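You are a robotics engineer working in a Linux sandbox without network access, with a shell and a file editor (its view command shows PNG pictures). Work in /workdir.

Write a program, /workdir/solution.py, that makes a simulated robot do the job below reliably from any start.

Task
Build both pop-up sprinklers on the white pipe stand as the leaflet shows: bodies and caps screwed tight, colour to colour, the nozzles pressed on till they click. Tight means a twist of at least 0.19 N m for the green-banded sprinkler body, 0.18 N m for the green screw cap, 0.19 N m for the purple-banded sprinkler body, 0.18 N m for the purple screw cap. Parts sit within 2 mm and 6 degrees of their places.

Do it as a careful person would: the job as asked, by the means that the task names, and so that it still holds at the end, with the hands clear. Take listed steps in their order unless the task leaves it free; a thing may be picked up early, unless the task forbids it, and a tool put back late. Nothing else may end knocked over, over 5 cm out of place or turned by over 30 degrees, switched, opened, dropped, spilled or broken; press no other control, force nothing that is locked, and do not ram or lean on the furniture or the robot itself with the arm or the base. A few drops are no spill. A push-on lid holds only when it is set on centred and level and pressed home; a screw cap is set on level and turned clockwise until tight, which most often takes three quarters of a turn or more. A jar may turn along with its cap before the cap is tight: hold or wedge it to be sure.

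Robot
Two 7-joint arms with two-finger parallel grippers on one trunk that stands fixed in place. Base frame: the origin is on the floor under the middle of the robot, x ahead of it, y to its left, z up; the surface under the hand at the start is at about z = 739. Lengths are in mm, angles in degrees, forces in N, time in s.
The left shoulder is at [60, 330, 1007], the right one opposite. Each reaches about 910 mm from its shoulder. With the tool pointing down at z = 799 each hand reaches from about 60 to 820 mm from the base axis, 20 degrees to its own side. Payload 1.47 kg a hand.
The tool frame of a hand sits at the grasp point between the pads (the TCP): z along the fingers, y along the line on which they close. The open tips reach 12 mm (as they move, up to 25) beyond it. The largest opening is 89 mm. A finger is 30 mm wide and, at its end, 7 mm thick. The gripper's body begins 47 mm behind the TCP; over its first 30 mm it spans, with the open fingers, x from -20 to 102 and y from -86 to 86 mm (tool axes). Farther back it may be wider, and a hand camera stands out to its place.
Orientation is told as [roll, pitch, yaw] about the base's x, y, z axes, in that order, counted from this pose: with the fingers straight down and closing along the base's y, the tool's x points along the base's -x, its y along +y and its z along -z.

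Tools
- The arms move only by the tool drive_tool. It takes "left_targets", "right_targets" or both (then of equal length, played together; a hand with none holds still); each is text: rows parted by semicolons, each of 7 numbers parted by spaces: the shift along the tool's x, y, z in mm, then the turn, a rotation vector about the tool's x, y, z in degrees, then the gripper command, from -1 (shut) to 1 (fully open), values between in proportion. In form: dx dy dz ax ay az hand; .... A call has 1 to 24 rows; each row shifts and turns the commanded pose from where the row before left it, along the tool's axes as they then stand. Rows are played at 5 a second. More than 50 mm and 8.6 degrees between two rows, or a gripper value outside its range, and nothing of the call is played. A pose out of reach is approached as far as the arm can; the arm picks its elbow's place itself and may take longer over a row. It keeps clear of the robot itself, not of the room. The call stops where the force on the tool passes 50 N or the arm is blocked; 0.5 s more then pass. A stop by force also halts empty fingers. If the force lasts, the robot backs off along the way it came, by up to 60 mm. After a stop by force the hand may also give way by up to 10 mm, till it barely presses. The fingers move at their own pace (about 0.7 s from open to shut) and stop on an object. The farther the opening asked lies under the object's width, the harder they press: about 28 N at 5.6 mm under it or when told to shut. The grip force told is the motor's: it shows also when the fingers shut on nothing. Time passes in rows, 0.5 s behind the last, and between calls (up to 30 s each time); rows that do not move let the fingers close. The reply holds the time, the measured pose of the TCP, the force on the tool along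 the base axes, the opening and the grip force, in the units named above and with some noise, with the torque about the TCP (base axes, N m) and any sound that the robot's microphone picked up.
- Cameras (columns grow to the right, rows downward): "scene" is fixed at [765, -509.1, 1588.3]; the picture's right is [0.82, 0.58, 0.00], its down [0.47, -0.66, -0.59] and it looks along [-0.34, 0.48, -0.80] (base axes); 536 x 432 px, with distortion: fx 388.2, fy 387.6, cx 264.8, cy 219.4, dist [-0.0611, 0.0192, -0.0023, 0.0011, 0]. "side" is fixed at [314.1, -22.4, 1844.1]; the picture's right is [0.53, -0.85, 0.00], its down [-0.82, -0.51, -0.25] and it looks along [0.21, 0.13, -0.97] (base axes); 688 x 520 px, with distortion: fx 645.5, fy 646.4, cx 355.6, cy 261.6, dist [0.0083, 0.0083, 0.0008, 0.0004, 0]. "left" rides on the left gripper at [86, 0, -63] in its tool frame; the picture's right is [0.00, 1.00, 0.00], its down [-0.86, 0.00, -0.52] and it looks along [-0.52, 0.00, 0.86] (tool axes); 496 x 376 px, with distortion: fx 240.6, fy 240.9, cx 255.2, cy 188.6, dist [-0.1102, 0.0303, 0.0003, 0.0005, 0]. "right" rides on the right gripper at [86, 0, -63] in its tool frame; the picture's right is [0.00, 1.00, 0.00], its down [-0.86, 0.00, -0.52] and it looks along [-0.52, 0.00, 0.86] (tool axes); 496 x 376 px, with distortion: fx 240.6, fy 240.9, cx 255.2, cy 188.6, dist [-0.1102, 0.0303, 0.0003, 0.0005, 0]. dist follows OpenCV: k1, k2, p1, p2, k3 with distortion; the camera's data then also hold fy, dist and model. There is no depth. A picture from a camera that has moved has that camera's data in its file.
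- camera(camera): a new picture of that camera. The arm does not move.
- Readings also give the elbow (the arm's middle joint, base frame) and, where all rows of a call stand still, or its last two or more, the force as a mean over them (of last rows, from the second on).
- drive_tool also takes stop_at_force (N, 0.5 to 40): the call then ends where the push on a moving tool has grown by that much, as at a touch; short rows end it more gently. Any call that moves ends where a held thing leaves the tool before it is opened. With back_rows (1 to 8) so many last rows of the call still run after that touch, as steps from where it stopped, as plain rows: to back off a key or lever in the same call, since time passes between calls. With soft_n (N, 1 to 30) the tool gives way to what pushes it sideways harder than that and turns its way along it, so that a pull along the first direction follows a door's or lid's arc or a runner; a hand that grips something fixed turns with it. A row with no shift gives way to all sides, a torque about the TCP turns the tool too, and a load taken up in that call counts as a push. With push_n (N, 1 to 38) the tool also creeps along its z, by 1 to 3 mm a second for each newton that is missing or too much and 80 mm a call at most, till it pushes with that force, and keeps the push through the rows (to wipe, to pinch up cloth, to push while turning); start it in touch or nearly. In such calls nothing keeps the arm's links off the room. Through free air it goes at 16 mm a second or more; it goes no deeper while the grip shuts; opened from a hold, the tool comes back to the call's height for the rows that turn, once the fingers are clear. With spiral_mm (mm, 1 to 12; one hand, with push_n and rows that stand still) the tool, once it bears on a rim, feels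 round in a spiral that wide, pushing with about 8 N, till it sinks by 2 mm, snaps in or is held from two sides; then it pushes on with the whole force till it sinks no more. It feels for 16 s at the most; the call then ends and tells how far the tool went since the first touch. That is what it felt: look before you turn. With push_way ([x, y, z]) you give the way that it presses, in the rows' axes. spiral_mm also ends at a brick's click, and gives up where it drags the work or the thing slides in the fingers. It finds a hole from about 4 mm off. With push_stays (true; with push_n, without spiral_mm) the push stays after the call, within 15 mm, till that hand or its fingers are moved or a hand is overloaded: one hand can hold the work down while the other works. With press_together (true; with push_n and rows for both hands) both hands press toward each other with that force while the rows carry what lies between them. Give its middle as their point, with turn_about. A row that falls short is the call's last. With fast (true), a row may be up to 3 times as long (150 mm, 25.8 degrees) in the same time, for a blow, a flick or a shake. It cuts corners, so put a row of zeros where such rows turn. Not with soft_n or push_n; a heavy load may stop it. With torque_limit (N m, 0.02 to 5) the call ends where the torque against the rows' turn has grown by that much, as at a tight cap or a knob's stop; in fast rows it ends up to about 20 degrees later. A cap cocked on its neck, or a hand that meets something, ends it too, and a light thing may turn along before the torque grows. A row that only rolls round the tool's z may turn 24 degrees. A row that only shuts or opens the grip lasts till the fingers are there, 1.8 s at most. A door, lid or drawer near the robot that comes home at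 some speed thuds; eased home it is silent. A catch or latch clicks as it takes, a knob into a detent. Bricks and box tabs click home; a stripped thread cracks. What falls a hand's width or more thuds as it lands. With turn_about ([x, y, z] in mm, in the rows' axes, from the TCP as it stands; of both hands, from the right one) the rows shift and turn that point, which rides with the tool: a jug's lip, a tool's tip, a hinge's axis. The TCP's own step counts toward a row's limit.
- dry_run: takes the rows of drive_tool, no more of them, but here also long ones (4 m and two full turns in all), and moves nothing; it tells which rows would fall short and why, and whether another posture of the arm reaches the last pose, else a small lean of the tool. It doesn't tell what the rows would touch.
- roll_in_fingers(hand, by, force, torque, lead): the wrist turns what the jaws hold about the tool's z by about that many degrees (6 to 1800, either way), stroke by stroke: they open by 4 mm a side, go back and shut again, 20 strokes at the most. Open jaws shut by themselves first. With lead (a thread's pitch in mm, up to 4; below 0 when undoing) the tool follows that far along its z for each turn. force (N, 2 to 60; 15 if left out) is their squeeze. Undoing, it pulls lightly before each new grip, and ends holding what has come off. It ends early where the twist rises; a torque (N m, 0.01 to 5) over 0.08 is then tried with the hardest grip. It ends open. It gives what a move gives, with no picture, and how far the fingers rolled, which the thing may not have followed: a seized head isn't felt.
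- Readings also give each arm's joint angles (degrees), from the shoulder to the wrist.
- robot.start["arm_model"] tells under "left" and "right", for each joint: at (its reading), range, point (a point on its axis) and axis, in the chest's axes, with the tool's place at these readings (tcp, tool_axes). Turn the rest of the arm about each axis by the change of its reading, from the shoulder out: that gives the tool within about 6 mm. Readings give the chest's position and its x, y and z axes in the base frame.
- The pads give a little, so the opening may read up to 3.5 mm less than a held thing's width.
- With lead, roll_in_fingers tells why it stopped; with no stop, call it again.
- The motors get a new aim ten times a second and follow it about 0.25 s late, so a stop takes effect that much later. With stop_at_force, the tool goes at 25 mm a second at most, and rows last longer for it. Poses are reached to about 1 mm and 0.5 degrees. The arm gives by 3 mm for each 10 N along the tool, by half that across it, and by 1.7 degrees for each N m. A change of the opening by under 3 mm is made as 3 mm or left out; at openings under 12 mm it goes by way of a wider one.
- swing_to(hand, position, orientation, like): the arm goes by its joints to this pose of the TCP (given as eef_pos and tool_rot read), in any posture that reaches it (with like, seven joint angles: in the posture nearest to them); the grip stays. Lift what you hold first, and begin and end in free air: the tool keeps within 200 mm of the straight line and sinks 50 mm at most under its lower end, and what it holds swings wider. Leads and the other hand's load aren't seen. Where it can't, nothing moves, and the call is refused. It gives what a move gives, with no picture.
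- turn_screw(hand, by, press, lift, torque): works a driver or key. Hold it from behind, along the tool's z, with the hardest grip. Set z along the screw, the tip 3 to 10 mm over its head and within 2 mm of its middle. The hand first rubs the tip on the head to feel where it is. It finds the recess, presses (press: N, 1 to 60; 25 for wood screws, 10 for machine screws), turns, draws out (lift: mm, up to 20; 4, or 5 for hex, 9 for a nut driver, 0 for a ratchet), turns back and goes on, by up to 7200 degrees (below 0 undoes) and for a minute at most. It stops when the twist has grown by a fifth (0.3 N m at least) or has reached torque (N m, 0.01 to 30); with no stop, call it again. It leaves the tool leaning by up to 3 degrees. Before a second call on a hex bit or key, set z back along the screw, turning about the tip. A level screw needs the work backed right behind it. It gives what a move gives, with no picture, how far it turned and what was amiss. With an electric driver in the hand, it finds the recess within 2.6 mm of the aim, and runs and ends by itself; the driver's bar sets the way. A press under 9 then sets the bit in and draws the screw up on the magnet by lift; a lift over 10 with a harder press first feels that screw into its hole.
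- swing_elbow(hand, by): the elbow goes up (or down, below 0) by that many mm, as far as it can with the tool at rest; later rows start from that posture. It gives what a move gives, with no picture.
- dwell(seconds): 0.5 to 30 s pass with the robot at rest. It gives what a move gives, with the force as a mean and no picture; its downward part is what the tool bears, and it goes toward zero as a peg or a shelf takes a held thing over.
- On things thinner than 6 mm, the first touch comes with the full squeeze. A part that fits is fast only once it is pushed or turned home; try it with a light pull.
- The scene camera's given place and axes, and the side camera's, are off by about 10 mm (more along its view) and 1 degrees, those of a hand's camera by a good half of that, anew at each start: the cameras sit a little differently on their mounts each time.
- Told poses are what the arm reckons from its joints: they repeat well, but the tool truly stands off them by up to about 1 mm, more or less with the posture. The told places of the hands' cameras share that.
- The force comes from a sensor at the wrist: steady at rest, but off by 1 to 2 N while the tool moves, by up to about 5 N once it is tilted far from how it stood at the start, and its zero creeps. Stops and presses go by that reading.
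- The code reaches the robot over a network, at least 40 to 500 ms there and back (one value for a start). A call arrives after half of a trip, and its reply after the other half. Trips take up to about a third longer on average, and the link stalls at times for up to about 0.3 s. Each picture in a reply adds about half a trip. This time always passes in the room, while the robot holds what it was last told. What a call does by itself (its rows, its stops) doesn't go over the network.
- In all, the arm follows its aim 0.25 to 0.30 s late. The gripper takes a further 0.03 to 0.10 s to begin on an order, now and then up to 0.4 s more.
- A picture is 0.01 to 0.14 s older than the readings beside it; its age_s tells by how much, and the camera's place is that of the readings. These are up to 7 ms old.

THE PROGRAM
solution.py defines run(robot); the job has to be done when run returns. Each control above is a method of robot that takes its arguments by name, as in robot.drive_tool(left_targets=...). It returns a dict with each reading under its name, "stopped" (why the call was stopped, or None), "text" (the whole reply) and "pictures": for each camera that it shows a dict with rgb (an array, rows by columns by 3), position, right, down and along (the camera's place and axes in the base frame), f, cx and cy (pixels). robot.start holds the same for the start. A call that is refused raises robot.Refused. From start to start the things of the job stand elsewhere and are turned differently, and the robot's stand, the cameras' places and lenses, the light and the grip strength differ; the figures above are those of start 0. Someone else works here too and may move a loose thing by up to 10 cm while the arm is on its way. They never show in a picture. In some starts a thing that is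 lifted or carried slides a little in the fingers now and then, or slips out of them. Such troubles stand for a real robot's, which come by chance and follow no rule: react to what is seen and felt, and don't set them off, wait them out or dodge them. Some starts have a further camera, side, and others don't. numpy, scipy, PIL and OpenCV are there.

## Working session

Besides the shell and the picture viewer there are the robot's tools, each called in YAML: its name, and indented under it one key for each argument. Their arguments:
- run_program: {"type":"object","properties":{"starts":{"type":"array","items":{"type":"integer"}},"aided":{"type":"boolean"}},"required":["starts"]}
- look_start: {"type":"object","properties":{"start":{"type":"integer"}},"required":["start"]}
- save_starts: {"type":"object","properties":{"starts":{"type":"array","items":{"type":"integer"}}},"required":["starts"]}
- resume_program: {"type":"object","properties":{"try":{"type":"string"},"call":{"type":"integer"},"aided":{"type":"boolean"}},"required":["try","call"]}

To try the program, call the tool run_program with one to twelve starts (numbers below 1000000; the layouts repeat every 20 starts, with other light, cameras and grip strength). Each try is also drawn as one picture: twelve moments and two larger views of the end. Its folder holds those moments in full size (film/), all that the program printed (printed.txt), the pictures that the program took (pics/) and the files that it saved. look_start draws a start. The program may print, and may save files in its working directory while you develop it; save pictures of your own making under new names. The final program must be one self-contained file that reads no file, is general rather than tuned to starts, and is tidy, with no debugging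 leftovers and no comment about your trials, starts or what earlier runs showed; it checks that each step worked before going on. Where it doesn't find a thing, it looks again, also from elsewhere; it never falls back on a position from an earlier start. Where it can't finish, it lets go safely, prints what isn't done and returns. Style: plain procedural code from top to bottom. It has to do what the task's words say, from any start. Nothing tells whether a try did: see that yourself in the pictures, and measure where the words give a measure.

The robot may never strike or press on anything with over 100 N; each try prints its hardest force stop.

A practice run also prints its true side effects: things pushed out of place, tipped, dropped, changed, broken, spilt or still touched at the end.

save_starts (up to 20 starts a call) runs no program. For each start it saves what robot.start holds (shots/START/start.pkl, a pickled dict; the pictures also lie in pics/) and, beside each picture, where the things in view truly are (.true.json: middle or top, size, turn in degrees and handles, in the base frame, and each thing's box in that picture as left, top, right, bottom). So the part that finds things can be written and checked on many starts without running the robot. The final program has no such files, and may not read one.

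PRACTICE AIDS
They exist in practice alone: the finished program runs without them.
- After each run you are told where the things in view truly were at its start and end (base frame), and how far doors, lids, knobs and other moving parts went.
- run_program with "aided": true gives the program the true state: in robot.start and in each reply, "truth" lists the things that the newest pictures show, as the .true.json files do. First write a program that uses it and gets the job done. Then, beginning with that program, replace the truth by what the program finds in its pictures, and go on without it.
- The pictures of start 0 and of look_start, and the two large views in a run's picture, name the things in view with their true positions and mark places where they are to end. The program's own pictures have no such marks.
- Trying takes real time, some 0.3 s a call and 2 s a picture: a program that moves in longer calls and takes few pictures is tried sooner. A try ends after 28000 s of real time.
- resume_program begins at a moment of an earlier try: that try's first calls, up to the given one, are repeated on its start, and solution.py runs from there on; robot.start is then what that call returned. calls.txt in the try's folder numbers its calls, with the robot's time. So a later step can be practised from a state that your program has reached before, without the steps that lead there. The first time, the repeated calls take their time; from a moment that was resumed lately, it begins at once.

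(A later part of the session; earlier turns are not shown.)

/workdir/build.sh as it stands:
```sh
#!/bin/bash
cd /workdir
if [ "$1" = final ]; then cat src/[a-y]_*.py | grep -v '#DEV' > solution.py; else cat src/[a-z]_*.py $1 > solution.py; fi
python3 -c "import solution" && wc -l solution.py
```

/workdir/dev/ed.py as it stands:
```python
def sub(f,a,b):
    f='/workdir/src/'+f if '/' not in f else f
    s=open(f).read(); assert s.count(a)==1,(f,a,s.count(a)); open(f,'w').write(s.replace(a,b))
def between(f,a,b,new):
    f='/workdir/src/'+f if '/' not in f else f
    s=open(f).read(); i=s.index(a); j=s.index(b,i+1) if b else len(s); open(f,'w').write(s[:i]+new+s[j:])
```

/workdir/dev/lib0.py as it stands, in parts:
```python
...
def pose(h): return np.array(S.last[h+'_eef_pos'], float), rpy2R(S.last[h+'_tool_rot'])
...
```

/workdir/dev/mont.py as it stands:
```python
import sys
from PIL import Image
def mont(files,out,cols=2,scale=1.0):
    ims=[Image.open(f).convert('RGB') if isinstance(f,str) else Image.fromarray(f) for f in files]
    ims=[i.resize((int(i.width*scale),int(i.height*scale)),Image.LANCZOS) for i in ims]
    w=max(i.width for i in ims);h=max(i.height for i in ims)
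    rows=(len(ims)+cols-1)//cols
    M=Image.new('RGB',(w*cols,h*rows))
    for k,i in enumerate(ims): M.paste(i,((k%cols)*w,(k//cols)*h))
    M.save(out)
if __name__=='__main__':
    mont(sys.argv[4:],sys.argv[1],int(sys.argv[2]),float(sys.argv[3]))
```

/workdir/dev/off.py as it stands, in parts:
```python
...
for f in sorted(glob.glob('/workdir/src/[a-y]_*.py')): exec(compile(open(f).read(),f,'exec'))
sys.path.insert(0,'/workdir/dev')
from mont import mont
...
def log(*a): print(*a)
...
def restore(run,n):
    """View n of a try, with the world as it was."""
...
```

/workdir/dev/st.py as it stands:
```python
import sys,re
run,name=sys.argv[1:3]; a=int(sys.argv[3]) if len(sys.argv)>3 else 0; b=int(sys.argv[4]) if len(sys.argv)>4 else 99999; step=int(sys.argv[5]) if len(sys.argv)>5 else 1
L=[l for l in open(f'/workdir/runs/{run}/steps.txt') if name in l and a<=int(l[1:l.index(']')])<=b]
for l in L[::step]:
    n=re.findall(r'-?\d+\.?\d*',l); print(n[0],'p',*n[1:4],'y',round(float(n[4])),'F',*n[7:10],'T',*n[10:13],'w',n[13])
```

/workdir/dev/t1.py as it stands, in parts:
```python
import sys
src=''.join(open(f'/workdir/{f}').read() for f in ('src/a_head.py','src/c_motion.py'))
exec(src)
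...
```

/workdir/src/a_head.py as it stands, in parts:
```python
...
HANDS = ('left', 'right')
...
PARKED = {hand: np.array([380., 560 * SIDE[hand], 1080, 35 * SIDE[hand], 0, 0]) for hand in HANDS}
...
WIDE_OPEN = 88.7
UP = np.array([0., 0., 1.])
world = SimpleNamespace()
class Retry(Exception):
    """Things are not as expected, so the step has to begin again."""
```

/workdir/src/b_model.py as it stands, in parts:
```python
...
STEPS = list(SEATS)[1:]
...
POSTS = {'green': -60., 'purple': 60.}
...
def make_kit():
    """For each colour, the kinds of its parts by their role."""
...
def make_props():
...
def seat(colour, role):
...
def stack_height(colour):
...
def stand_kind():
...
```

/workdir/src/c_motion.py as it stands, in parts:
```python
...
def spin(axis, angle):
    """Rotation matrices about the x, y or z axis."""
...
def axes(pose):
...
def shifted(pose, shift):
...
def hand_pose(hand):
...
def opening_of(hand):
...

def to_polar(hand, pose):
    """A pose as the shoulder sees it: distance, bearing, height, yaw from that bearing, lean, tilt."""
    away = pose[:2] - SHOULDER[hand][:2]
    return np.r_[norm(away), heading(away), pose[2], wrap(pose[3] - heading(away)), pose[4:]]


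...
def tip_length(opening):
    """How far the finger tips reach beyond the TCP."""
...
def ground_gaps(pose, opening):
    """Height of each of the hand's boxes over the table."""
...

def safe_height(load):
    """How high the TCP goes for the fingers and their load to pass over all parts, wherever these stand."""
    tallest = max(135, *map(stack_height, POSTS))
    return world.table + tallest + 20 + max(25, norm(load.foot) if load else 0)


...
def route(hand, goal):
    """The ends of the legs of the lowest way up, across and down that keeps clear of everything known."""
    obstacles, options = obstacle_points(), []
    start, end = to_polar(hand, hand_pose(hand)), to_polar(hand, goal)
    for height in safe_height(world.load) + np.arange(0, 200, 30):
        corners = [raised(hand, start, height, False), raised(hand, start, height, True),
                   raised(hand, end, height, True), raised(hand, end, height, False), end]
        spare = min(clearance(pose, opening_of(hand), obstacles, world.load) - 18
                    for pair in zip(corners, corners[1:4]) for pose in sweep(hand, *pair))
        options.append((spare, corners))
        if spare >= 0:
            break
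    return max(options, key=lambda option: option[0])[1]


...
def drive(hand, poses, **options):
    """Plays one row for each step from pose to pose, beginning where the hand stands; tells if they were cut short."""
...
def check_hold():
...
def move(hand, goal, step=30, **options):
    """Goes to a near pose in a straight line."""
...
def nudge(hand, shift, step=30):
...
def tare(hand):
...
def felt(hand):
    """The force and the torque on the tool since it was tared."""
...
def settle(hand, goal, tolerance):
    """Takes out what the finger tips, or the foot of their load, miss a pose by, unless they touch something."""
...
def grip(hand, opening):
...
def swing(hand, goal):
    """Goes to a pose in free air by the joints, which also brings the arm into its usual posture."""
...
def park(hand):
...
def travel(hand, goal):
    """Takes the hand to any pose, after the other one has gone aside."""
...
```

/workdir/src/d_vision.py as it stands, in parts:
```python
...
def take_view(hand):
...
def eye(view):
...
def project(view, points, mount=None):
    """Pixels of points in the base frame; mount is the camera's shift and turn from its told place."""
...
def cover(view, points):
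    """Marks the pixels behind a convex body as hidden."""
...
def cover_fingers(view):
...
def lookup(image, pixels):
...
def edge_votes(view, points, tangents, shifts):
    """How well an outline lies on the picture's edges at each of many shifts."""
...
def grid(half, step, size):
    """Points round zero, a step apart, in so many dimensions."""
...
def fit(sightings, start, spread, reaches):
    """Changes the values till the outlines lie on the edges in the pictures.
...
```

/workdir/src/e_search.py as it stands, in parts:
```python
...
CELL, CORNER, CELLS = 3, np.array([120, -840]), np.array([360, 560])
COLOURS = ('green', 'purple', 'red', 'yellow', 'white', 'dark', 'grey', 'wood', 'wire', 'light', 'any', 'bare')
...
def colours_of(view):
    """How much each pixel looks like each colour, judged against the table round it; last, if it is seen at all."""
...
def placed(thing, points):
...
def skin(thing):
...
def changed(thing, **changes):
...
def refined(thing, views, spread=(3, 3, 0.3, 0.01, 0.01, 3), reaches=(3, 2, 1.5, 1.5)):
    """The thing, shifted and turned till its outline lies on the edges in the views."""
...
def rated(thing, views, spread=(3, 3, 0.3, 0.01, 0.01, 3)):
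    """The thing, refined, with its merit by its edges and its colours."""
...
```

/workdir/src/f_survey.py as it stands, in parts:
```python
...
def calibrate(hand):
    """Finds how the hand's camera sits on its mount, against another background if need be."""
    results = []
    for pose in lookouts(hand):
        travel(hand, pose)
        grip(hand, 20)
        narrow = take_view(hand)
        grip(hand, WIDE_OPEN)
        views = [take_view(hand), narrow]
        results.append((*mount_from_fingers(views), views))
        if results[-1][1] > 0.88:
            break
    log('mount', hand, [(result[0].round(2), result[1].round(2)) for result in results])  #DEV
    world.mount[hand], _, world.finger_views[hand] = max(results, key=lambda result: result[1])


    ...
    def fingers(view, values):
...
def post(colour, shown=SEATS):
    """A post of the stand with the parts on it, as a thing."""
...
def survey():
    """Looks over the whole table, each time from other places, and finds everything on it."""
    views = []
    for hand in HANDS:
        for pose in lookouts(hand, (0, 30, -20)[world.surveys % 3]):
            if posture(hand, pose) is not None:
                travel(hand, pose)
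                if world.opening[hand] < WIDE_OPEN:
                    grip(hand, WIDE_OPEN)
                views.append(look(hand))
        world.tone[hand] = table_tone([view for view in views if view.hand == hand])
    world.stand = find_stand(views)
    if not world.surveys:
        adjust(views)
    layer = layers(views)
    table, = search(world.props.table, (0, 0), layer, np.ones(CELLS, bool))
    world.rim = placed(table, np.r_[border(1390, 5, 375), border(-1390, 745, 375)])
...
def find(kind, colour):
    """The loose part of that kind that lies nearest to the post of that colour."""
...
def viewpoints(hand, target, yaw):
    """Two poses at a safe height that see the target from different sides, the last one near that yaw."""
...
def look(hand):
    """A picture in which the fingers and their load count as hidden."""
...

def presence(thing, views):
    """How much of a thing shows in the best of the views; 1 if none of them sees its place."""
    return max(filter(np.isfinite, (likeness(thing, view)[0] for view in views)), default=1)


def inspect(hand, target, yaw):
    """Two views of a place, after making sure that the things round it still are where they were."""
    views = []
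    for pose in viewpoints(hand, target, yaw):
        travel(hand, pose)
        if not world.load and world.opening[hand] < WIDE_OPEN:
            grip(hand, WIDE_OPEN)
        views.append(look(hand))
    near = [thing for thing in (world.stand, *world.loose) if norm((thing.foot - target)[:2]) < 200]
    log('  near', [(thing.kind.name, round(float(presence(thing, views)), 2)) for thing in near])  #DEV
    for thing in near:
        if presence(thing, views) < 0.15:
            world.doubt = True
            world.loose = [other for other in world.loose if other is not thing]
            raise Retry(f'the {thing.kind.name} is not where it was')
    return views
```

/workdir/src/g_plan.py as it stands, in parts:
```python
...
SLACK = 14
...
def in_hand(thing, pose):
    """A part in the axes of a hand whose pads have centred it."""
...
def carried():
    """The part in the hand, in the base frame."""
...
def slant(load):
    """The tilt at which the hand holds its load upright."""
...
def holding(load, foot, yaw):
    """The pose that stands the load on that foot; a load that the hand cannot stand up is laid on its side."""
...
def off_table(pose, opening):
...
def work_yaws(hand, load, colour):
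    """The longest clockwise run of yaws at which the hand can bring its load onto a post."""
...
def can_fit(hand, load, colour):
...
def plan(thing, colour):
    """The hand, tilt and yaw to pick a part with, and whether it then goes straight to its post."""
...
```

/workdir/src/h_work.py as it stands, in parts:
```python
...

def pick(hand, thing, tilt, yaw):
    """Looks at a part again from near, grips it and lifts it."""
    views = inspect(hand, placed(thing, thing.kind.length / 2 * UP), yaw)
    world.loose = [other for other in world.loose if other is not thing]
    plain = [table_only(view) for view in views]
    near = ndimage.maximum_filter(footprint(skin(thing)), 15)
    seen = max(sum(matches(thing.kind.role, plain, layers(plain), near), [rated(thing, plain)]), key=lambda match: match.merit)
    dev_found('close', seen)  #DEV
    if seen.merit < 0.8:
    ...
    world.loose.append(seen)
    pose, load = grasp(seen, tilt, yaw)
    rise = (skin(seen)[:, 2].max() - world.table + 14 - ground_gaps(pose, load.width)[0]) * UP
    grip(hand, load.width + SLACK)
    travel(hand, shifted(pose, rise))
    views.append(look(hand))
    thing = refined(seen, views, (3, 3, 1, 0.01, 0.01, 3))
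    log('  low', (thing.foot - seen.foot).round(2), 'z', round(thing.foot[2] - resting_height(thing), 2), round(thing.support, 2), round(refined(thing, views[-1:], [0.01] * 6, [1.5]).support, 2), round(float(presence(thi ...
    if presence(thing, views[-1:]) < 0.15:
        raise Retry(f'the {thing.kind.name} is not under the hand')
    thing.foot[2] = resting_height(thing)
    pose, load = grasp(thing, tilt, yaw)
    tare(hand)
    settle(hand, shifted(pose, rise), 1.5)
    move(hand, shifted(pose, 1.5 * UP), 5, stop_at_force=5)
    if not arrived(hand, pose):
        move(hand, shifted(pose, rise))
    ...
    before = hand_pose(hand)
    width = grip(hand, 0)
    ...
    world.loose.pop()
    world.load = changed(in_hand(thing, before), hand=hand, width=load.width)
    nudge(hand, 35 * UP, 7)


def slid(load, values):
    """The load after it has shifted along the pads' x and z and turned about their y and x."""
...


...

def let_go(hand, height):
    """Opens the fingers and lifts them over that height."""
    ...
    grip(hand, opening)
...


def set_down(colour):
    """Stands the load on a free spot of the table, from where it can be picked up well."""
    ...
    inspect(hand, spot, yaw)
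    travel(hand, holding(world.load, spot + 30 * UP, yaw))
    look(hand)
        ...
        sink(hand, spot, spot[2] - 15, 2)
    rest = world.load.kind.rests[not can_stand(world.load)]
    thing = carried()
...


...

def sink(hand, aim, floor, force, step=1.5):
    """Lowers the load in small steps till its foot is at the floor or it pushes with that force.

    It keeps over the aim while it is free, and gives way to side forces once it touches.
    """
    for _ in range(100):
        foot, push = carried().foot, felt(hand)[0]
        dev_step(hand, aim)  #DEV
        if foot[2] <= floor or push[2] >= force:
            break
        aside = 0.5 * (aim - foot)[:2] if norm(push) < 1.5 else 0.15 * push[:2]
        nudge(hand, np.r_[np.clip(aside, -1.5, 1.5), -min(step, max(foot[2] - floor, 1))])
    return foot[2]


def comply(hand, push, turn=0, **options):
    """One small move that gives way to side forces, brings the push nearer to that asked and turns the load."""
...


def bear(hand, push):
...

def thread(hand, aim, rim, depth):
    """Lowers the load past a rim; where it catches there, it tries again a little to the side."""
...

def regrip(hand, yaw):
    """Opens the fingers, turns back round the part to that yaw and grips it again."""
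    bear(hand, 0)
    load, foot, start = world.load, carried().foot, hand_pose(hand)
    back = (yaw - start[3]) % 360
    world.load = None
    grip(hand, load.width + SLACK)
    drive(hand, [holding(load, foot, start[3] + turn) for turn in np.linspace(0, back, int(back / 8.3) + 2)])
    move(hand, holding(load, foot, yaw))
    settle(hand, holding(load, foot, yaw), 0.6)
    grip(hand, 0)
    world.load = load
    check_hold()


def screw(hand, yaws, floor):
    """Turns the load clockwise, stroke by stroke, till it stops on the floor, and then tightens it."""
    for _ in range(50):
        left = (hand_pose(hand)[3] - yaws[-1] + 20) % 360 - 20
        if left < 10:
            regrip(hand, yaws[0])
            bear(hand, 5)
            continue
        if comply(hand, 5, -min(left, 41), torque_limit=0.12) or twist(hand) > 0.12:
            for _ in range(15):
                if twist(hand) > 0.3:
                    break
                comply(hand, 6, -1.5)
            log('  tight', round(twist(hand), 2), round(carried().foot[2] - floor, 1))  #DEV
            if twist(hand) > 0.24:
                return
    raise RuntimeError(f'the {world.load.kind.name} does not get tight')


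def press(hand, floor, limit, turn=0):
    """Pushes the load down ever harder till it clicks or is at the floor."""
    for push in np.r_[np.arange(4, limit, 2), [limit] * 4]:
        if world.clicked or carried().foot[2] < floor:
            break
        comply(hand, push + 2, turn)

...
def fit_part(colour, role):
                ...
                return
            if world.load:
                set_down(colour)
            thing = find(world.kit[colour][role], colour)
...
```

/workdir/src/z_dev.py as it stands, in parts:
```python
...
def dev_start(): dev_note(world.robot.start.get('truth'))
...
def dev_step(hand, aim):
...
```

```bash
cd /workdir && python3 - <<'E'
import sys; sys.path.insert(0,'/workdir/dev')
from ed import *
between('h_work.py','def slid(load, values):','def let_go','''def slid(load, along, aside):
    """The load after it has slid along its axis and tipped to one side between the pads."""
    turn, pivot = spin('x', aside), placed(load, load.kind.hold * UP)
    return changed(load, foot=pivot + turn @ (placed(load, along * UP) - pivot), turn=turn @ load.turn)


def follow_load(view):
    """Notes it if the view shows that the load has moved in the fingers."""
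    def place(values):
        load = slid(world.load, *values)
        return axes(view.pose) @ load.turn, view.pose[:3] + axes(view.pose) @ load.foot, None

    sighting = view, partial(outline, world.load.kind.rods), place
    fits = [fit([sighting], (along, 0), (1, 2), (4, 3, 2, 1.5)) for along in np.arange(-21, 22, 3)
            if abs(along) < world.load.kind.length / 2]
    (along, aside), support = max(fits, key=lambda result: np.nan_to_num(result[1][0]) - min(abs(result[0][0]) / 50, 0.1))
    log('  load', round(along, 1), round(aside, 1), support.round(2), fits[len(fits) // 2][1].round(2), opening_of(view.hand), 'SLID' * int(abs(along) > 1.5 or abs(aside) > 2))  #DEV
    world.load = slid(world.load, along * (abs(along) > 1.5), aside * (abs(aside) > 2 and world.load.kind.role == 'filter'))


''')
E
cat > /tmp/q5.py <<'E'
exec(open('/workdir/dev/off.py').read())
import re
rng=np.random.default_rng(1); L=[]; log=lambda *a:L.append(a)
for r in sys.argv[1:]:
    txt=open(f'runs/{r}/log.txt').read(); M,tab=pickle.load(open(f'runs/{r}/adj.pkl','rb')); N=0; t0=time.time(); mv=[]
    for m in re.finditer(r'p(\d+)\]   load',txt):
        n=int(m.group(1)); view=restore(r,n); world.mount=M; world.load.foot[2]-=tab-world.table; true=world.load
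        if '24' in r and n>34: break
        follow_load(view); N+=1; mv.append(L[-1][3][0])
        if L[-1][-1]: print(r[-2:],n,true.kind.name,*L[-1][1:],*re.findall(rf'p{n}\]   TRUTH load(.*)',txt))
        d=rng.uniform(-1,1)*min(17,true.kind.length/3); world.load=slid(true,d,0); follow_load(view)
        e=world.load.foot-true.foot
        if norm(e)>2 and f'p{n}]   TRUTH load' not in txt: print('     sim',n,true.kind.name,round(d,1),'err',e.round(1),round(slant(true)),*L[-1][2:5])
    print(N,round((time.time()-t0)/N/2,1),'s',np.percentile(mv,[0,10,50]))
E
OMP_NUM_THREADS=1 python3 /tmp/q5.py 018_start0 018_start24 & OMP_NUM_THREADS=1 python3 /tmp/q5.py 018_start30 018_start48 >/tmp/q.out; wait; cat /tmp/q.out
```

```text
t0 26 green body -1.6 -0.3 [0.73] [0.65] 37.2 SLID
t0 28 green body -2.0 0.0 [0.58] [0.48] 37.2 SLID
     sim 28 green body -2.6 err [0.  0.  2.6] 0 0.0 [0.58] [0.58]
t0 40 purple body -2.2 0.1 [0.54] [0.49] 36.7 SLID
     sim 40 purple body -16.1 err [-0.   0.   2.8] 0 0.1 [0.54] [0.35]
t0 41 purple body -1.8 0.1 [0.69] [0.57] 36.7 SLID
     sim 41 purple body 8.6 err [-0.   0.   2.2] 0 0.1 [0.67] [0.47]
t0 42 purple body -1.9 0.2 [0.65] [0.53] 36.7 SLID
     sim 66 short spring 8.5 err [-0.   0.  -8.5] 0 -0.3 [0.59] [0.59]
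     sim 74 tall spring 16.3 err [ -0.1   0.  -27.6] 0 -0.5 [0.73] [0.57]
     sim 116 filter 2.1 err [ 0.   0.  -2.1] 0 -0.5 [0.75] [0.73]
54 0.1 s [0.54 0.62 0.75]
24 20 green body -0.4 2.2 [0.32] [0.32] 37.3 SLID
24 26 green body -20.9 -2.1 [0.61] [0.45] 36.4 SLID
     sim 26 green body 12.3 err [-3.9  0.   2.8] 55 -3.5 [0.63] [0.43]
24 27 green body 2.3 -1.5 [0.62] [0.56] 36.4 SLID
     sim 27 green body 12.8 err [ 27.9   0.  -19.6] 55 1.9 [0.64] [0.43]
24 32 green body -12.3 -0.7 [0.74] [0.49] 36.0 SLID  off [-0.3  0.3 14.3] tilt 15 15.0
24 33 green body -12.8 -0.6 [0.56] [0.39] 36.0 SLID  off [ 0.5  0.3 13.5] tilt 1 0.3
24 34 green body -12.5 -0.2 [0.57] [0.43] 36.0 SLID  off [-0.3  0.2 14.3] tilt 1 0.1
9 0.1 s [0.32 0.43 0.61]
30 26 green body 1.6 -0.7 [0.69] [0.69] 37.0 SLID
     sim 26 green body 15.3 err [ 0.  0. -2.] 0 -0.5 [0.73] [0.45]
     sim 41 purple body 8.6 err [ -0.    0.  -25.1] 0 -0.9 [0.75] [0.54]
30 76 short spring 3.0 -0.4 [0.75] [0.58] 22.4 SLID
30 77 short spring 2.0 -0.5 [0.72] [0.52] 22.4 SLID
30 78 short spring 2.0 -0.3 [0.69] [0.61] 22.4 SLID
     sim 86 tall spring 16.3 err [ -4.9   0.  -33.5] -8 -0.7 [0.79] [0.55]
30 144 filter 2.3 2.2 [0.53] [0.46] 12.9 SLID  off [-1.5  1.4 -1.3] tilt 23 22.7
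30 145 filter 2.1 -0.8 [0.6] [0.56] 12.9 SLID  off [-2.   0.8 -1.3] tilt 10 8.1
30 146 filter 2.0 -0.8 [0.64] [0.62] 12.9 SLID  off [-2.5  0.6 -0.4] tilt 5 0.1
48 0.1 s [0.52 0.61 0.72]
48 35 purple body -0.2 2.1 [0.3] [0.3] 35.6 SLID  off [-12.7  -0.5  10.7] tilt 45 44.9
48 36 purple body 3.7 2.1 [0.36] [0.21] 35.6 SLID  off [-12.   -0.1  10. ] tilt 0 0.3
     sim 74 tall spring 15.8 err [ -0.1   0.  -34. ] 0 0.3 [0.77] [0.45]
48 113 purple cap 3.7 0.2 [0.77] [0.26] 44.4 SLID  off [ 0.4  0.4 -3.8] tilt 0 0.2
48 114 purple cap 3.4 -0.3 [0.77] [0.28] 44.4 SLID  off [ 0.  -0.1 -4.6] tilt 0 0.4
57 0.1 s [0.3  0.63 0.75]
```

```bash
cd /workdir && python3 - <<'E'
import sys; sys.path.insert(0,'/workdir/dev')
from ed import *
between('h_work.py','def slid(load, along','def let_go','''def slid(load, values):
    """The load after it has shifted along the pads' x and z and turned about their y and x."""
    turn, pivot = spin('y', values[2]) @ spin('x', values[3]), placed(load, load.kind.hold * UP)
    return changed(load, foot=pivot + turn @ (load.foot - pivot) + [values[0], 0, values[1]], turn=turn @ load.turn)


def slippage(view):
    """How far the load seems to have slid along its axis, and to have tipped to one side between the pads."""
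    def place(values):
        load = slid(world.load, values)
        return axes(view.pose) @ load.turn, view.pose[:3] + axes(view.pose) @ load.foot, None

    shape, pads = partial(outline, world.load.kind.rods), axes(view.pose).T[::2]
    turn, foot, _ = place(np.zeros(4))
    points, tangents = shape((eye(view) - foot) @ turn) @ turn.T
    shifts = grid(round(world.load.kind.length ** 0.5 * 2), 1, 2)
    likely = shifts[np.argsort(-edge_votes(view, points + foot, tangents, shifts @ pads))[:6]]
    fits = [fit([(view, shape, place)], [*shift, 0, 0], (1, 1, 0.5, 5), (4, 3, 2, 1.5, 1.5)) for shift in [(0, 0), *likely]]
    values, support = max(fits, key=lambda result: np.nan_to_num(result[1][0]) - min(norm(result[0][:2]) / 60, 0.1))
    ray = pads @ (points.mean(0) + foot - eye(view))
    axis = pads @ turn[:, 2]
    surest = axis - 0.95 * ray * (ray @ axis) / (ray @ ray)
    log('  load', values.round(1), support.round(2), fits[0][1].round(2), round(surest @ values[:2] / (surest @ axis), 1), opening_of(view.hand))  #DEV
    return surest @ values[:2] / (surest @ axis), values[3]


def follow_load(view):
    """Notes it if the view shows that the load has moved in the fingers since it was gripped."""
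    along, aside = slippage(view)
    along -= world.load.bias
    if abs(along) > 1.5:
        log('  SLID', round(along, 1))  #DEV
        world.load = slid(world.load, [*along * world.load.turn[::2, 2], 0, 0])
    if abs(aside) > 2.5 and world.load.kind.role == 'filter':
        world.load = slid(world.load, [0, 0, 0, aside])


''')
E
cat > /tmp/q5.py <<'E'
exec(open('/workdir/dev/off.py').read())
import re
rng=np.random.default_rng(1); L=[]; log=lambda *a:L.append(a)
for r in sys.argv[1:]:
    txt=open(f'runs/{r}/log.txt').read(); M,tab=pickle.load(open(f'runs/{r}/adj.pkl','rb')); N=0; t0=time.time(); mv=[]; last=0; o=''
    for m in re.finditer(r'p(\d+)\]   load',txt):
        n=int(m.group(1)); view=restore(r,n); world.mount=M; world.load.foot[2]-=tab-world.table; true=world.load
        if '24' in r and n>34: break
        a=slippage(view)[0]; N+=1
        o+=(f' | {n} {true.kind.role}' if n>last+1 else '')+f' {a:.1f}'; last=n
        d=rng.uniform(-1,1)*min(17,true.kind.length/3); world.load=slid(true,[*-d*true.turn[::2,2],0,0]); b=slippage(view)[0]
        if abs(b-d-a)>1.5 and f'p{n}]   TRUTH load' not in txt: o+=f'(sim {d:.0f} err {b-d-a:.1f})'
    print(r,o)
E
OMP_NUM_THREADS=1 python3 /tmp/q5.py 018_start0 018_start24 & OMP_NUM_THREADS=1 python3 /tmp/q5.py 018_start30 018_start48 >/tmp/q.out; wait; cat /tmp/q.out
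```

```text
018_start0  | 20 body -0.5 -0.4 -0.4 | 26 body -0.5 0.3 -1.0 | 34 body 0.3 0.5 0.3 | 40 body -1.0 -0.6 -0.7 | 48 stem 0.3 0.8 1.4 | 56 stem 1.2 1.4 0.9 | 64 spring -0.4 -0.1 -0.1 | 72 spring 0.4 -0.1 0.2(sim 16 err -3.0) | 80 seal 0.5 0.1 0.3 | 88 seal 1.0 1.0 0.9 | 96 cap 0.6 0.7 -0.0 | 104 cap 0.8 0.4 0.5 | 112 filter 0.5 0.5 0.5 0.1 0.9 0.5 | 121 filter 0.1 0.6 0.7 | 129 filter 1.1 1.2 1.4 | 137 nozzle 0.3 0.6 0.3 | 145 nozzle 0.5 0.5 0.6
018_start24  | 20 body -1.8 -2.0 -0.7 | 26 body 1.1(sim 12 err -12.4) -1.3(sim 13 err -12.2) 0.8 | 32 body -12.3 -12.4 -12.7
018_start30  | 20 body -0.1 -0.1 0.1 | 26 body 1.9 1.4 1.2 | 34 body -0.4 -0.2 -0.4 | 40 body 1.2 1.5 0.7 | 60 stem 1.5 0.7 0.6 | 68 stem 2.2 1.4 1.1 | 76 spring 0.4 0.2(sim -8 err 1.5) 1.8 | 84 spring -0.7 -0.6 0.6 | 92 seal 0.1 0.1 -0.2 | 100 seal 0.9 1.2 1.6 | 108 cap 0.4 0.3 0.8 | 116 cap -0.1 -0.3 -0.6 | 136 filter 0.2 0.2 0.3 | 144 filter 2.1 1.9 1.8 | 152 nozzle 0.4 1.0 0.6 | 160 nozzle 0.4 0.8 0.4
018_start48  | 20 body 1.2 1.1 0.1 | 26 body -0.4 -0.3 -0.2 | 34 body 7.0 6.7 6.8 | 42 body -0.5 -0.4 -0.4 | 50 stem -0.4 -0.4 -0.3 | 58 stem 0.9 0.5 0.3 | 66 spring -0.0 -0.1(sim 5 err -2.4) 0.3(sim 10 err 5.0) | 74 spring -0.1(sim 16 err -16.1) -0.4 0.3 | 82 seal 0.2 0.0 0.6 | 88 seal -0.2 -0.0 -0.2 | 96 seal -0.5 0.0 0.3 | 104 cap -0.1 0.2 -0.1 | 112 cap -0.1 3.7 3.4 | 120 filter 0.0 0.3 0.6 0.1 0.2 0.1 | 129 filter -0.0 -0.0 -0.3 | 137 filter 0.9 0.8 0.6 | 145 nozzle 0.2 0.3 0.2 | 153 nozzle -0.3 0.4 0.0
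```

```bash
cd /workdir && python3 dev/st.py 018_start48 seal 1000 1130 | tail -42 | cut -d' ' -f1-5,8-11 | paste - - ; python3 dev/st.py 018_start48 "yellow" | tail -18 | cut -d' ' -f1-5,8-11 | paste - -
```

```text
1051 p 0.6 0.6 162.9 F 0.4 0.6 -0.4	1052 p 0.5 0.5 161.6 F 0.5 0.4 -0.4
1053 p 0.6 -0.5 159.3 F 0.3 0.5 -0.4	1054 p 0.3 0.4 158.5 F 0.4 0.5 -0.4
1055 p -0.7 0.1 156.3 F 0.4 0.5 -0.4	1056 p 0.6 -0.5 155.8 F 0.4 0.6 -0.3
1057 p -0.2 0. 154. F 0.9 0.6 1.2	1058 p 0.1 -0.2 153.6 F 0.6 0.3 1.6
1058 p 0.3 -0.3 152.6 F 0.2 0.4 2.9	1058 p 0.7 -0.3 152.6 F 0.2 0.4 2.9
1059 p 1.1 -0.3 151. F -0. 0.7 3.4	1060 p 1.3 0.2 150.5 F -0.1 0.1 5.2
1061 p 1.1 0.1 148.7 F -0.1 0.4 3.7	1062 p 1.5 0.6 148.4 F 0.4 1.3 6.4
1063 p 1.5 0.5 147.7 F 0.7 0.4 6.6	1064 p 1.5 0.5 145.9 F 0.8 0.2 6.5
1065 p 1.7 0.5 143.5 F 0.2 0.3 7.4	1066 p 1.4 0.5 141.4 F 1. 0.2 6.3
1066 p 2. 0.6 139.4 F -0.1 0.1 7.3	1067 p 1.5 0.5 137. F 0.6 -0.2 6.5
1068 p 1.7 0.7 135.4 F 0.1 -0.2 6.5	1069 p 2. 0.4 135.2 F -0.7 0.9 11.
1070 p 2.1 -0.2 135.1 F -2.2 1.1 15.3	1071 p 3.3 -0.2 134.8 F -2. 1. 18.3
1072 p 1. 0.3 131.4 F 0.6 0.4 6.8	1073 p 1. 0.4 131.2 F 1.5 -0.8 2.3
1074 p 0.5 1. 131.4 F 1.4 -1.1 0.1	1074 p 0.5 1.2 131.5 F 1.1 -1.1 0.2
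1075 p 0.5 1.2 131.5 F 1. -0.9 0.1	
1805 p 0.3 1.1 160.4 F -0.7 -0.4 5.3	1806 p 0.5 1.1 160.4 F -0.7 -0.3 5.3
1806 p -0. 0.7 160.1 F -0.7 -0.5 6.8	1807 p 0.4 0.9 160.1 F -0.8 -0.3 8.
1808 p 0.4 1.2 159.8 F -0.7 -1. 10.2	1809 p 0.4 1.5 159.6 F -0.6 -1.3 11.6
1810 p 0.4 1.4 159.4 F -0.7 -1.8 13.	1811 p 0.5 1.4 158.3 F -1.6 -1.5 15.5
1812 p 0.2 1.1 157.9 F -0.9 -1.4 16.9	1813 p 0.1 1.3 157.5 F -1. -1.9 19.6
1814 p 0.2 1. 154.2 F -0.2 -0.8 16.8	1814 p 0.2 1. 154.2 F 0.3 0.1 14.5
1815 p 0.1 0.8 154.2 F 0.8 1.3 11.5	1816 p 0.1 0.7 154.2 F 0.1 1.6 8.9
1817 p 0. 0.6 154.2 F 0.2 1.3 6.4	1818 p -0.1 0.3 153.9 F 0.5 1.4 3.7
1819 p -0.6 -0.2 153.9 F 0.9 0.9 0.8	1820 p -0.8 -0.2 154. F 0.3 0.2 0.3
```

```bash
cd /workdir && python3 - <<'E'
import sys; sys.path.insert(0,'/workdir/dev')
from ed import *
f='h_work.py'
sub(f,"""    nudge(hand, 35 * UP, 7)
""","""    world.load.bias = slippage(cover_fingers(take_view(hand)))[0]
    nudge(hand, 35 * UP, 7)
""")
sub(f,"hand=hand, width=load.width)","hand=hand, width=load.width, ready=ready)")
sub(f,"def pick(hand, thing, tilt, yaw):","def pick(thing, hand, tilt, yaw, ready):")
between(f,"    travel(hand, holding(world.load, spot + 30 * UP, yaw))","    rest = world.load.kind.rests",'''    travel(hand, holding(world.load, spot + hover(world.load) * UP, yaw))
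    look(hand)
    pose = off_table(holding(world.load, spot, yaw), world.load.width)
    tare(hand)
    if not move(hand, shifted(pose, 3 * UP), 3, stop_at_force=4):
        sink(hand, spot, spot[2] - 25, 2)
''')
between(f,"def sink(","def comply",'''def sink(hand, aim, floor, force, step=1.5):
    """Lowers the load in small steps over the aim till it is at the floor, pushes with that force or clicks.

    It gives way to side forces, and tells whether it reached the floor.
    """
    for _ in range(100):
        foot, push = carried().foot, felt(hand)[0]
        dev_step(hand, aim)  #DEV
        if foot[2] <= floor or push[2] >= force or world.clicked:
            break
        aside = 0.5 * (aim - foot)[:2] if norm(push[:2]) < 1.5 else 0.15 * push[:2]
        nudge(hand, np.r_[np.clip(aside, -1.5, 1.5), -min(step, max(foot[2] - floor, 1))])
    return foot[2] <= floor


''')
between(f,"def thread(","def regrip",'''def thread(hand, aim, floor, force=3, step=1.5):
    """Sinks the load to the floor; where it catches on a rim, it tries again a little to the side."""
    for radius, angle in [(0, 0), *product((0.8, 1.6, 2.4), (0, 180, 60, 240, 120, 300))]:
        if radius: log('  PECK', radius, angle)  #DEV
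        if sink(hand, aim + radius * spin('z', angle + 37 * radius)[:, 0], floor, force, step):
            return
        bear(hand, 0)
        nudge(hand, 4 * UP)
        if felt(hand)[0][2] < -2:
            log('  HELD', felt(hand)[0])  #DEV
            return
    world.load.ready = False
    raise Retry(f'the {world.load.kind.name} does not go in')


def twist(hand):
    """The torque against a clockwise turn of the load about its axis."""
    force, torque = felt(hand)
    return (torque + np.cross(hand_pose(hand)[:3] - carried().foot, force) / 1000)[2]


''')
between(f,"def regrip(",None,'''def regrip(hand, yaw):
    """Opens the fingers, turns back round the part to that yaw and grips it again."""
    bear(hand, 0)
    load, part, start = world.load, carried(), hand_pose(hand)
    back = (yaw - start[3]) % 360
    world.load = None
    grip(hand, load.width + SLACK)
    drive(hand, [holding(load, part.foot, start[3] + turn) for turn in np.linspace(0, back, int(back / 8.3) + 2)])
    move(hand, holding(load, part.foot, yaw))
    settle(hand, holding(load, part.foot, yaw), 0.6)
    load = in_hand(part, hand_pose(hand))
    grip(hand, 0)
    world.load = load
    check_hold()


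def screw(hand, yaws):
    """Turns the load clockwise, stroke by stroke, till it stops, and then tightens it; tells the twist reached."""
    for _ in range(50):
        left = (hand_pose(hand)[3] - yaws[-1] + 30) % 360 - 30
        if left < 10:
            regrip(hand, yaws[0])
            bear(hand, 5)
        elif comply(hand, 5, -min(left, 41), torque_limit=0.12) or twist(hand) > 0.12:
            bear(hand, 10)
            for _ in range(15):
                if twist(hand) < 0.3:
                    comply(hand, 10, -1.5)
            log('  tight', round(twist(hand), 2))  #DEV
            if twist(hand) > 0.15:
                break
    return twist(hand)


def tamp(hand, top, yaw, least):
    """Presses with the shut finger tips on a part till it clicks or is home; tells by how much it then is too high."""
    pose = np.r_[top + (tip_length(0) + 22) * UP, yaw, 0, 0]
    move(hand, pose)
    grip(hand, 0)
    tare(hand)
    settle(hand, pose, 0.7)
    move(hand, shifted(pose, -24 * UP), 3, stop_at_force=4)
    for _ in range(30):
        force, excess = felt(hand)[0], hand_pose(hand)[2] - tip_length(0) - top[2]
        if world.clicked or excess < -3 or force[2] > (least if excess < 1 else 42):
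            break
        nudge(hand, np.r_[0.15 * force[:2], -1.5])
    log('  tamp', force.round(1), round(excess, 1), world.clicked)  #DEV
    nudge(hand, 45 * UP, 8)
    return excess


def take_aim(hand, colour, yaw):
    """Brings the load over a post; tells where the post's axis is, and where the stem on it stands."""
    mouth = stack_height(colour) * UP
    above = mouth + hover(world.load) * UP
    views = inspect(hand, post(colour).foot + mouth, yaw)
    before = world.stand.foot  #DEV
    world.stand = rated(world.stand, views)
    log('  stand', (world.stand.foot - before).round(1), round(world.stand.merit, 2))  #DEV
    travel(hand, holding(world.load, post(colour).foot + above - 25 * spin('z', yaw)[:, 0], yaw))
    views.append(look(hand))
    axis = top = refined(post(colour, ('post', 'body', 'cap')), views, (3, 3, 0.02, 0.01, 0.01, 0.01))
    if 'stem' in world.fitted[colour]:
        top = refined(changed(post(colour, ['stem', 'filter']), foot=axis.foot), views, (3, 3, 0.02, 0.01, 0.01, 0.01))
    log('  aim', (axis.foot - post(colour).foot).round(2), round(axis.support, 2), (top.foot - axis.foot).round(2), round(top.support, 2))  #DEV
    move(hand, holding(world.load, top.foot + above, yaw))
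    tare(hand)
    move(hand, holding(world.load, top.foot + mouth + 6 * UP, yaw), 3, stop_at_force=4)
    return axis.foot, top.foot


def within_reach(hand, floor, rim):
    """That floor, or how low the load's foot gets before the finger tips meet the rim."""
    return max(floor, carried().foot[2] - ground_gaps(hand_pose(hand), opening_of(hand))[0] + rim + 2 - world.table)


def deliver(colour):
    """Takes the load to its post and fits it."""
    hand, kind, yaws = world.load.hand, world.load.kind, work_yaws(world.load.hand, world.load, colour)
    if not can_fit(hand, world.load, colour):
        world.load.ready = False
        raise Retry(f'the {kind.name} has to be gripped anew')
    yaw = yaws[0 if kind.role in ('body', 'cap') else len(yaws) // 2]
    axis, top = take_aim(hand, colour, yaw)
    mouth, floor = world.table + stack_height(colour), world.table + seat(colour, kind.role)
    rim = world.table + seat(colour, 'body') + world.kit[colour]['body'].length
    if kind.role == 'body':
        thread(hand, axis, mouth - 3.5)
        sink(hand, carried().foot, floor, 4)
        screw(hand, yaws)
    elif kind.role == 'stem':
        thread(hand, axis, mouth - 4)
        thread(hand, axis, within_reach(hand, floor + 6, rim), step=3)
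        sink(hand, axis, within_reach(hand, floor - 3, rim), 2)
    elif kind.role == 'spring':
        thread(hand, top, mouth - 10)
        thread(hand, top, within_reach(hand, floor, rim + 3), step=3)
    elif kind.role == 'seal':
        thread(hand, top, mouth - 3.5)
        sink(hand, axis, rim + 3, 36, 2)
        thread(hand, axis, floor + 3, min(felt(hand)[0][2] + 10, 42))
        sink(hand, axis, floor - 3, min(felt(hand)[0][2] + 8, 42))
    elif kind.role == 'cap':
        thread(hand, axis, rim + 8, step=3)
        thread(hand, axis, rim + 1)
        sink(hand, carried().foot, floor, 4)
        screw(hand, yaws)
    elif kind.role == 'filter':
        thread(hand, top, mouth - 3.5)
        sink(hand, carried().foot, within_reach(hand, floor, mouth), 10)
    else:
        sink(hand, top, floor - 3, 23)
    log('  FITTED', kind.name, (carried().foot - [*axis[:2], floor]).round(1), felt(hand)[0].round(1), world.clicked)  #DEV
    bear(hand, 0)
    foot = carried().foot
    world.fitted[colour].append(kind.role)
    world.stand.kind = stand_kind()
    let_go(hand, max(world.table + stack_height(colour), foot[2] + kind.length))
    if kind.role in ('filter', 'nozzle') and not world.clicked:
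        tamp(hand, np.r_[top[:2], floor + kind.length], yaw, 8 if kind.role == 'filter' else 42)
    world.clicked = False
    views = inspect(hand, axis + stack_height(colour) * UP, hand_pose(hand)[3])
    if kind.role != 'spring':
        part = refined(changed(post(colour, [kind.role]), foot=np.r_[foot[:2], world.table]), views, (3, 3, 3, 0.01, 0.01, 0.01))
        log('  CHECK', (part.foot - [*foot[:2], world.table]).round(2), round(part.support, 2), round(float(presence(part, views)), 2))  #DEV


def fit_part(colour, role):
    """Fetches a part and fits it, by way of a free spot on the table where it first needs another grip."""
    for _ in range(20):
        try:
            if world.doubt:
                survey()
            if role in world.fitted[colour]:
                return
            if not world.load:
                thing = find(world.kit[colour][role], colour)
                pick(thing, *plan(thing, colour))
            if world.load.ready:
                deliver(colour)
            else:
                set_down(colour)
        except Retry as reason:
            print(f'Trying again: {reason}.')
            log('RETRY', reason)  #DEV
    raise RuntimeError(f'the {colour} {role} could not be fitted')


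def run(robot):
    vars(world).update(robot=robot, readings=dict(robot.start), kit=make_kit(), props=make_props(), table=740., tone={},
                       opening=dict.fromkeys(HANDS, WIDE_OPEN), mount=dict.fromkeys(HANDS, np.zeros(6)), finger_views={},
                       fitted={colour: ['post'] for colour in POSTS}, stand=None, leaflet=None, loose=[],
                       clutter=np.zeros(CELLS, bool), load=None, clicked=False, doubt=True, surveys=0)
    dev_start()  #DEV
    try:
        for hand in HANDS:
            swing(hand, PARKED[hand])
        for hand in HANDS:
            calibrate(hand)
        for role, colour in product(STEPS, POSTS):
            fit_part(colour, role)
        print('Both sprinklers are built.')
    except RuntimeError as reason:
        print(f'Stopped: {reason}.')
        log('STOPPED', reason)  #DEV
    for hand in HANDS:
        park(hand)
''')
sub('c_motion.py','''    return world.table + tallest + 20 + max(25, norm(load.foot) if load else 0)
''','''    return world.table + tallest + max(45, norm(load.foot) + hover(load) + 5 if load else 0)
''')
sub('c_motion.py','def safe_height(load):','''def hover(load):
    """The gap to keep under a load, which may slide in the fingers."""
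    return 12 + 0.15 * load.kind.length


def safe_height(load):''')
sub('f_survey.py','''                travel(hand, pose)
                if world.opening[hand] < WIDE_OPEN:
                    grip(hand, WIDE_OPEN)
                views.append(look(hand))
''','''                views.append(look_from(hand, pose))
''')
sub('f_survey.py','''    views = []
    for pose in viewpoints(hand, target, yaw):
        travel(hand, pose)
        if not world.load and world.opening[hand] < WIDE_OPEN:
            grip(hand, WIDE_OPEN)
        views.append(look(hand))
''','''    views = [look_from(hand, pose) for pose in viewpoints(hand, target, yaw)]
''')
sub('f_survey.py','''    if world.load:
        follow_load(view)''','''    if load_of(hand):
        follow_load(view)''')
sub('f_survey.py','def presence(','''def look_from(hand, pose):
    travel(hand, pose)
    if not load_of(hand) and world.opening[hand] < WIDE_OPEN:
        grip(hand, WIDE_OPEN)
    return look(hand)


def presence(''')
sub('c_motion.py','def to_polar(','''def load_of(hand):
    return world.load if world.load and world.load.hand == hand else None


def to_polar(''')
sub('c_motion.py','for height in safe_height(world.load) +','for height in safe_height(load_of(hand)) +')
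sub('c_motion.py','obstacles, world.load) - 18','obstacles, load_of(hand)) - 18')
E
cat > /tmp/q6.py <<'E'
exec(open('/workdir/dev/off.py').read())
import re
res={}
for r in sys.argv[1:]:
    txt=open(f'runs/{r}/log.txt').read()
    for m in re.finditer(r'p(\d+)\]   near',txt):
        n=int(m.group(1)); V=[restore(r,n-1),restore(r,n)]
        if world.load:
            for v in V: cover(v,placed(world.load,world.load.kind.bulk*[1.2,1.2,1])@axes(v.pose).T+v.pose[:3])
        for t in world.loose:
            if norm((t.foot-V[1].pose[:3])[:2])>220: continue
            a=changed(t,kind=changed(t.kind,patches=[(p,'any') for p,c in t.kind.patches]))
            res.setdefault(t.kind.role,[]).append((presence(t,V),presence(a,V),int(r[-2:].strip('t')),n))
for k,v in res.items():
    v=np.array(v); print(k,len(v),np.sort(v[:,0])[:6],np.sort(v[:,1])[:6],np.sort(v[:,:2].max(1))[:6],v[np.argsort(v[:,:2].max(1))[:3],2:].astype(int).tolist())
E
python3 /tmp/q6.py 018_start0 018_start30 018_start48; grep -a "TRUTH yellow" runs/018_start30/log.txt
```

```text
body 15 [0.43 0.72 0.77 0.79 0.81 0.82] [0.53 0.93 0.94 0.98 0.99 0.99] [0.53 0.93 0.94 0.98 0.99 0.99] [[48, 38], [0, 38], [30, 27]]
holder 35 [0.78 0.8  0.82 0.83 0.83 0.84] [0.01 0.06 0.06 0.06 0.06 0.06] [0.78 0.8  0.82 0.83 0.83 0.84] [[0, 127], [30, 66], [30, 21]]
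filter 60 [0.53 0.58 0.59 0.59 0.62 0.62] [0.66 0.77 0.83 0.85 0.87 0.87] [0.66 0.77 0.83 0.85 0.87 0.87] [[30, 114], [48, 72], [0, 86]]
stem 29 [0.69 0.78 0.8  0.86 0.86 0.86] [0.91 0.95 0.95 0.98 0.98 0.98] [0.91 0.95 0.95 0.98 0.98 0.98] [[30, 38], [0, 41], [30, 27]]
seal 48 [0.14 0.48 0.56 0.57 0.58 0.62] [0.86 0.89 0.92 0.96 0.96 0.96] [0.86 0.89 0.92 0.96 0.96 0.96] [[30, 44], [30, 88], [30, 85]]
cap 65 [0.3  0.55 0.71 0.71 0.72 0.73] [0.93 0.95 0.95 0.96 0.97 0.98] [0.93 0.95 0.95 0.96 0.97 0.98] [[30, 82], [30, 85], [48, 18]]
nozzle 147 [0.   0.   0.26 0.42 0.63 0.71] [0.7  0.75 0.83 0.85 0.85 0.85] [0.7  0.75 0.83 0.85 0.85 0.85] [[30, 88], [30, 104], [30, 117]]
spring 23 [0.57 0.59 0.61 0.67 0.68 0.68] [0.38 0.39 0.43 0.44 0.44 0.49] [0.57 0.59 0.61 0.67 0.68 0.68] [[48, 32], [48, 38], [48, 40]]
[1807 p155]   TRUTH yellow spray nozzle [556.0, 194.0, 907.0] -159.0 0 [899.0, 916.0]
```

```bash
cd /workdir && python3 - <<'E'
import sys; sys.path.insert(0,'/workdir/dev')
from ed import *
between('f_survey.py','def presence(','def inspect(','''def presence(thing, views):
    """How much of a thing's place is not bare in the best of the views; 1 if none of them sees that place."""
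    colour = COLOURS.index('wood' if thing.kind.role in ('holder', 'spring') else 'any')
    samples = [lookup(colours_of(view), project(view, skin(thing))).mean(0) for view in views]
    return max((sample[colour] / sample[-1] for sample in samples if sample[-1] > 0.4), default=1)


''')
sub('f_survey.py','presence(thing, views) < 0.15','presence(thing, views) < 0.3')
sub('h_work.py','presence(thing, views[-1:]) < 0.15','presence(thing, views[-1:]) < 0.3')
E
sed -i 's/presence(a,V)/0/' /tmp/q6.py; python3 /tmp/q6.py 018_start0 018_start30 018_start48 | cut -c1-50; ./build.sh
```

```text
body 15 [0.5  0.82 0.86 0.93 0.94 0.96] [0. 0. 0. 
holder 35 [0.8  0.85 0.86 0.87 0.87 0.87] [0. 0. 0
filter 60 [0.74 0.79 0.81 0.84 0.85 0.86] [0. 0. 0
stem 29 [0.86 0.95 0.95 0.96 0.98 0.98] [0. 0. 0. 
seal 48 [0.74 0.8  0.85 0.91 0.93 0.94] [0. 0. 0. 
cap 65 [0.82 0.83 0.96 0.97 0.97 0.98] [0. 0. 0. 0
nozzle 147 [0.72 0.77 0.79 0.8  0.8  0.8 ] [0. 0. 
spring 23 [0.6  0.68 0.7  0.7  0.74 0.75] [0. 0. 0
1538 solution.py
```

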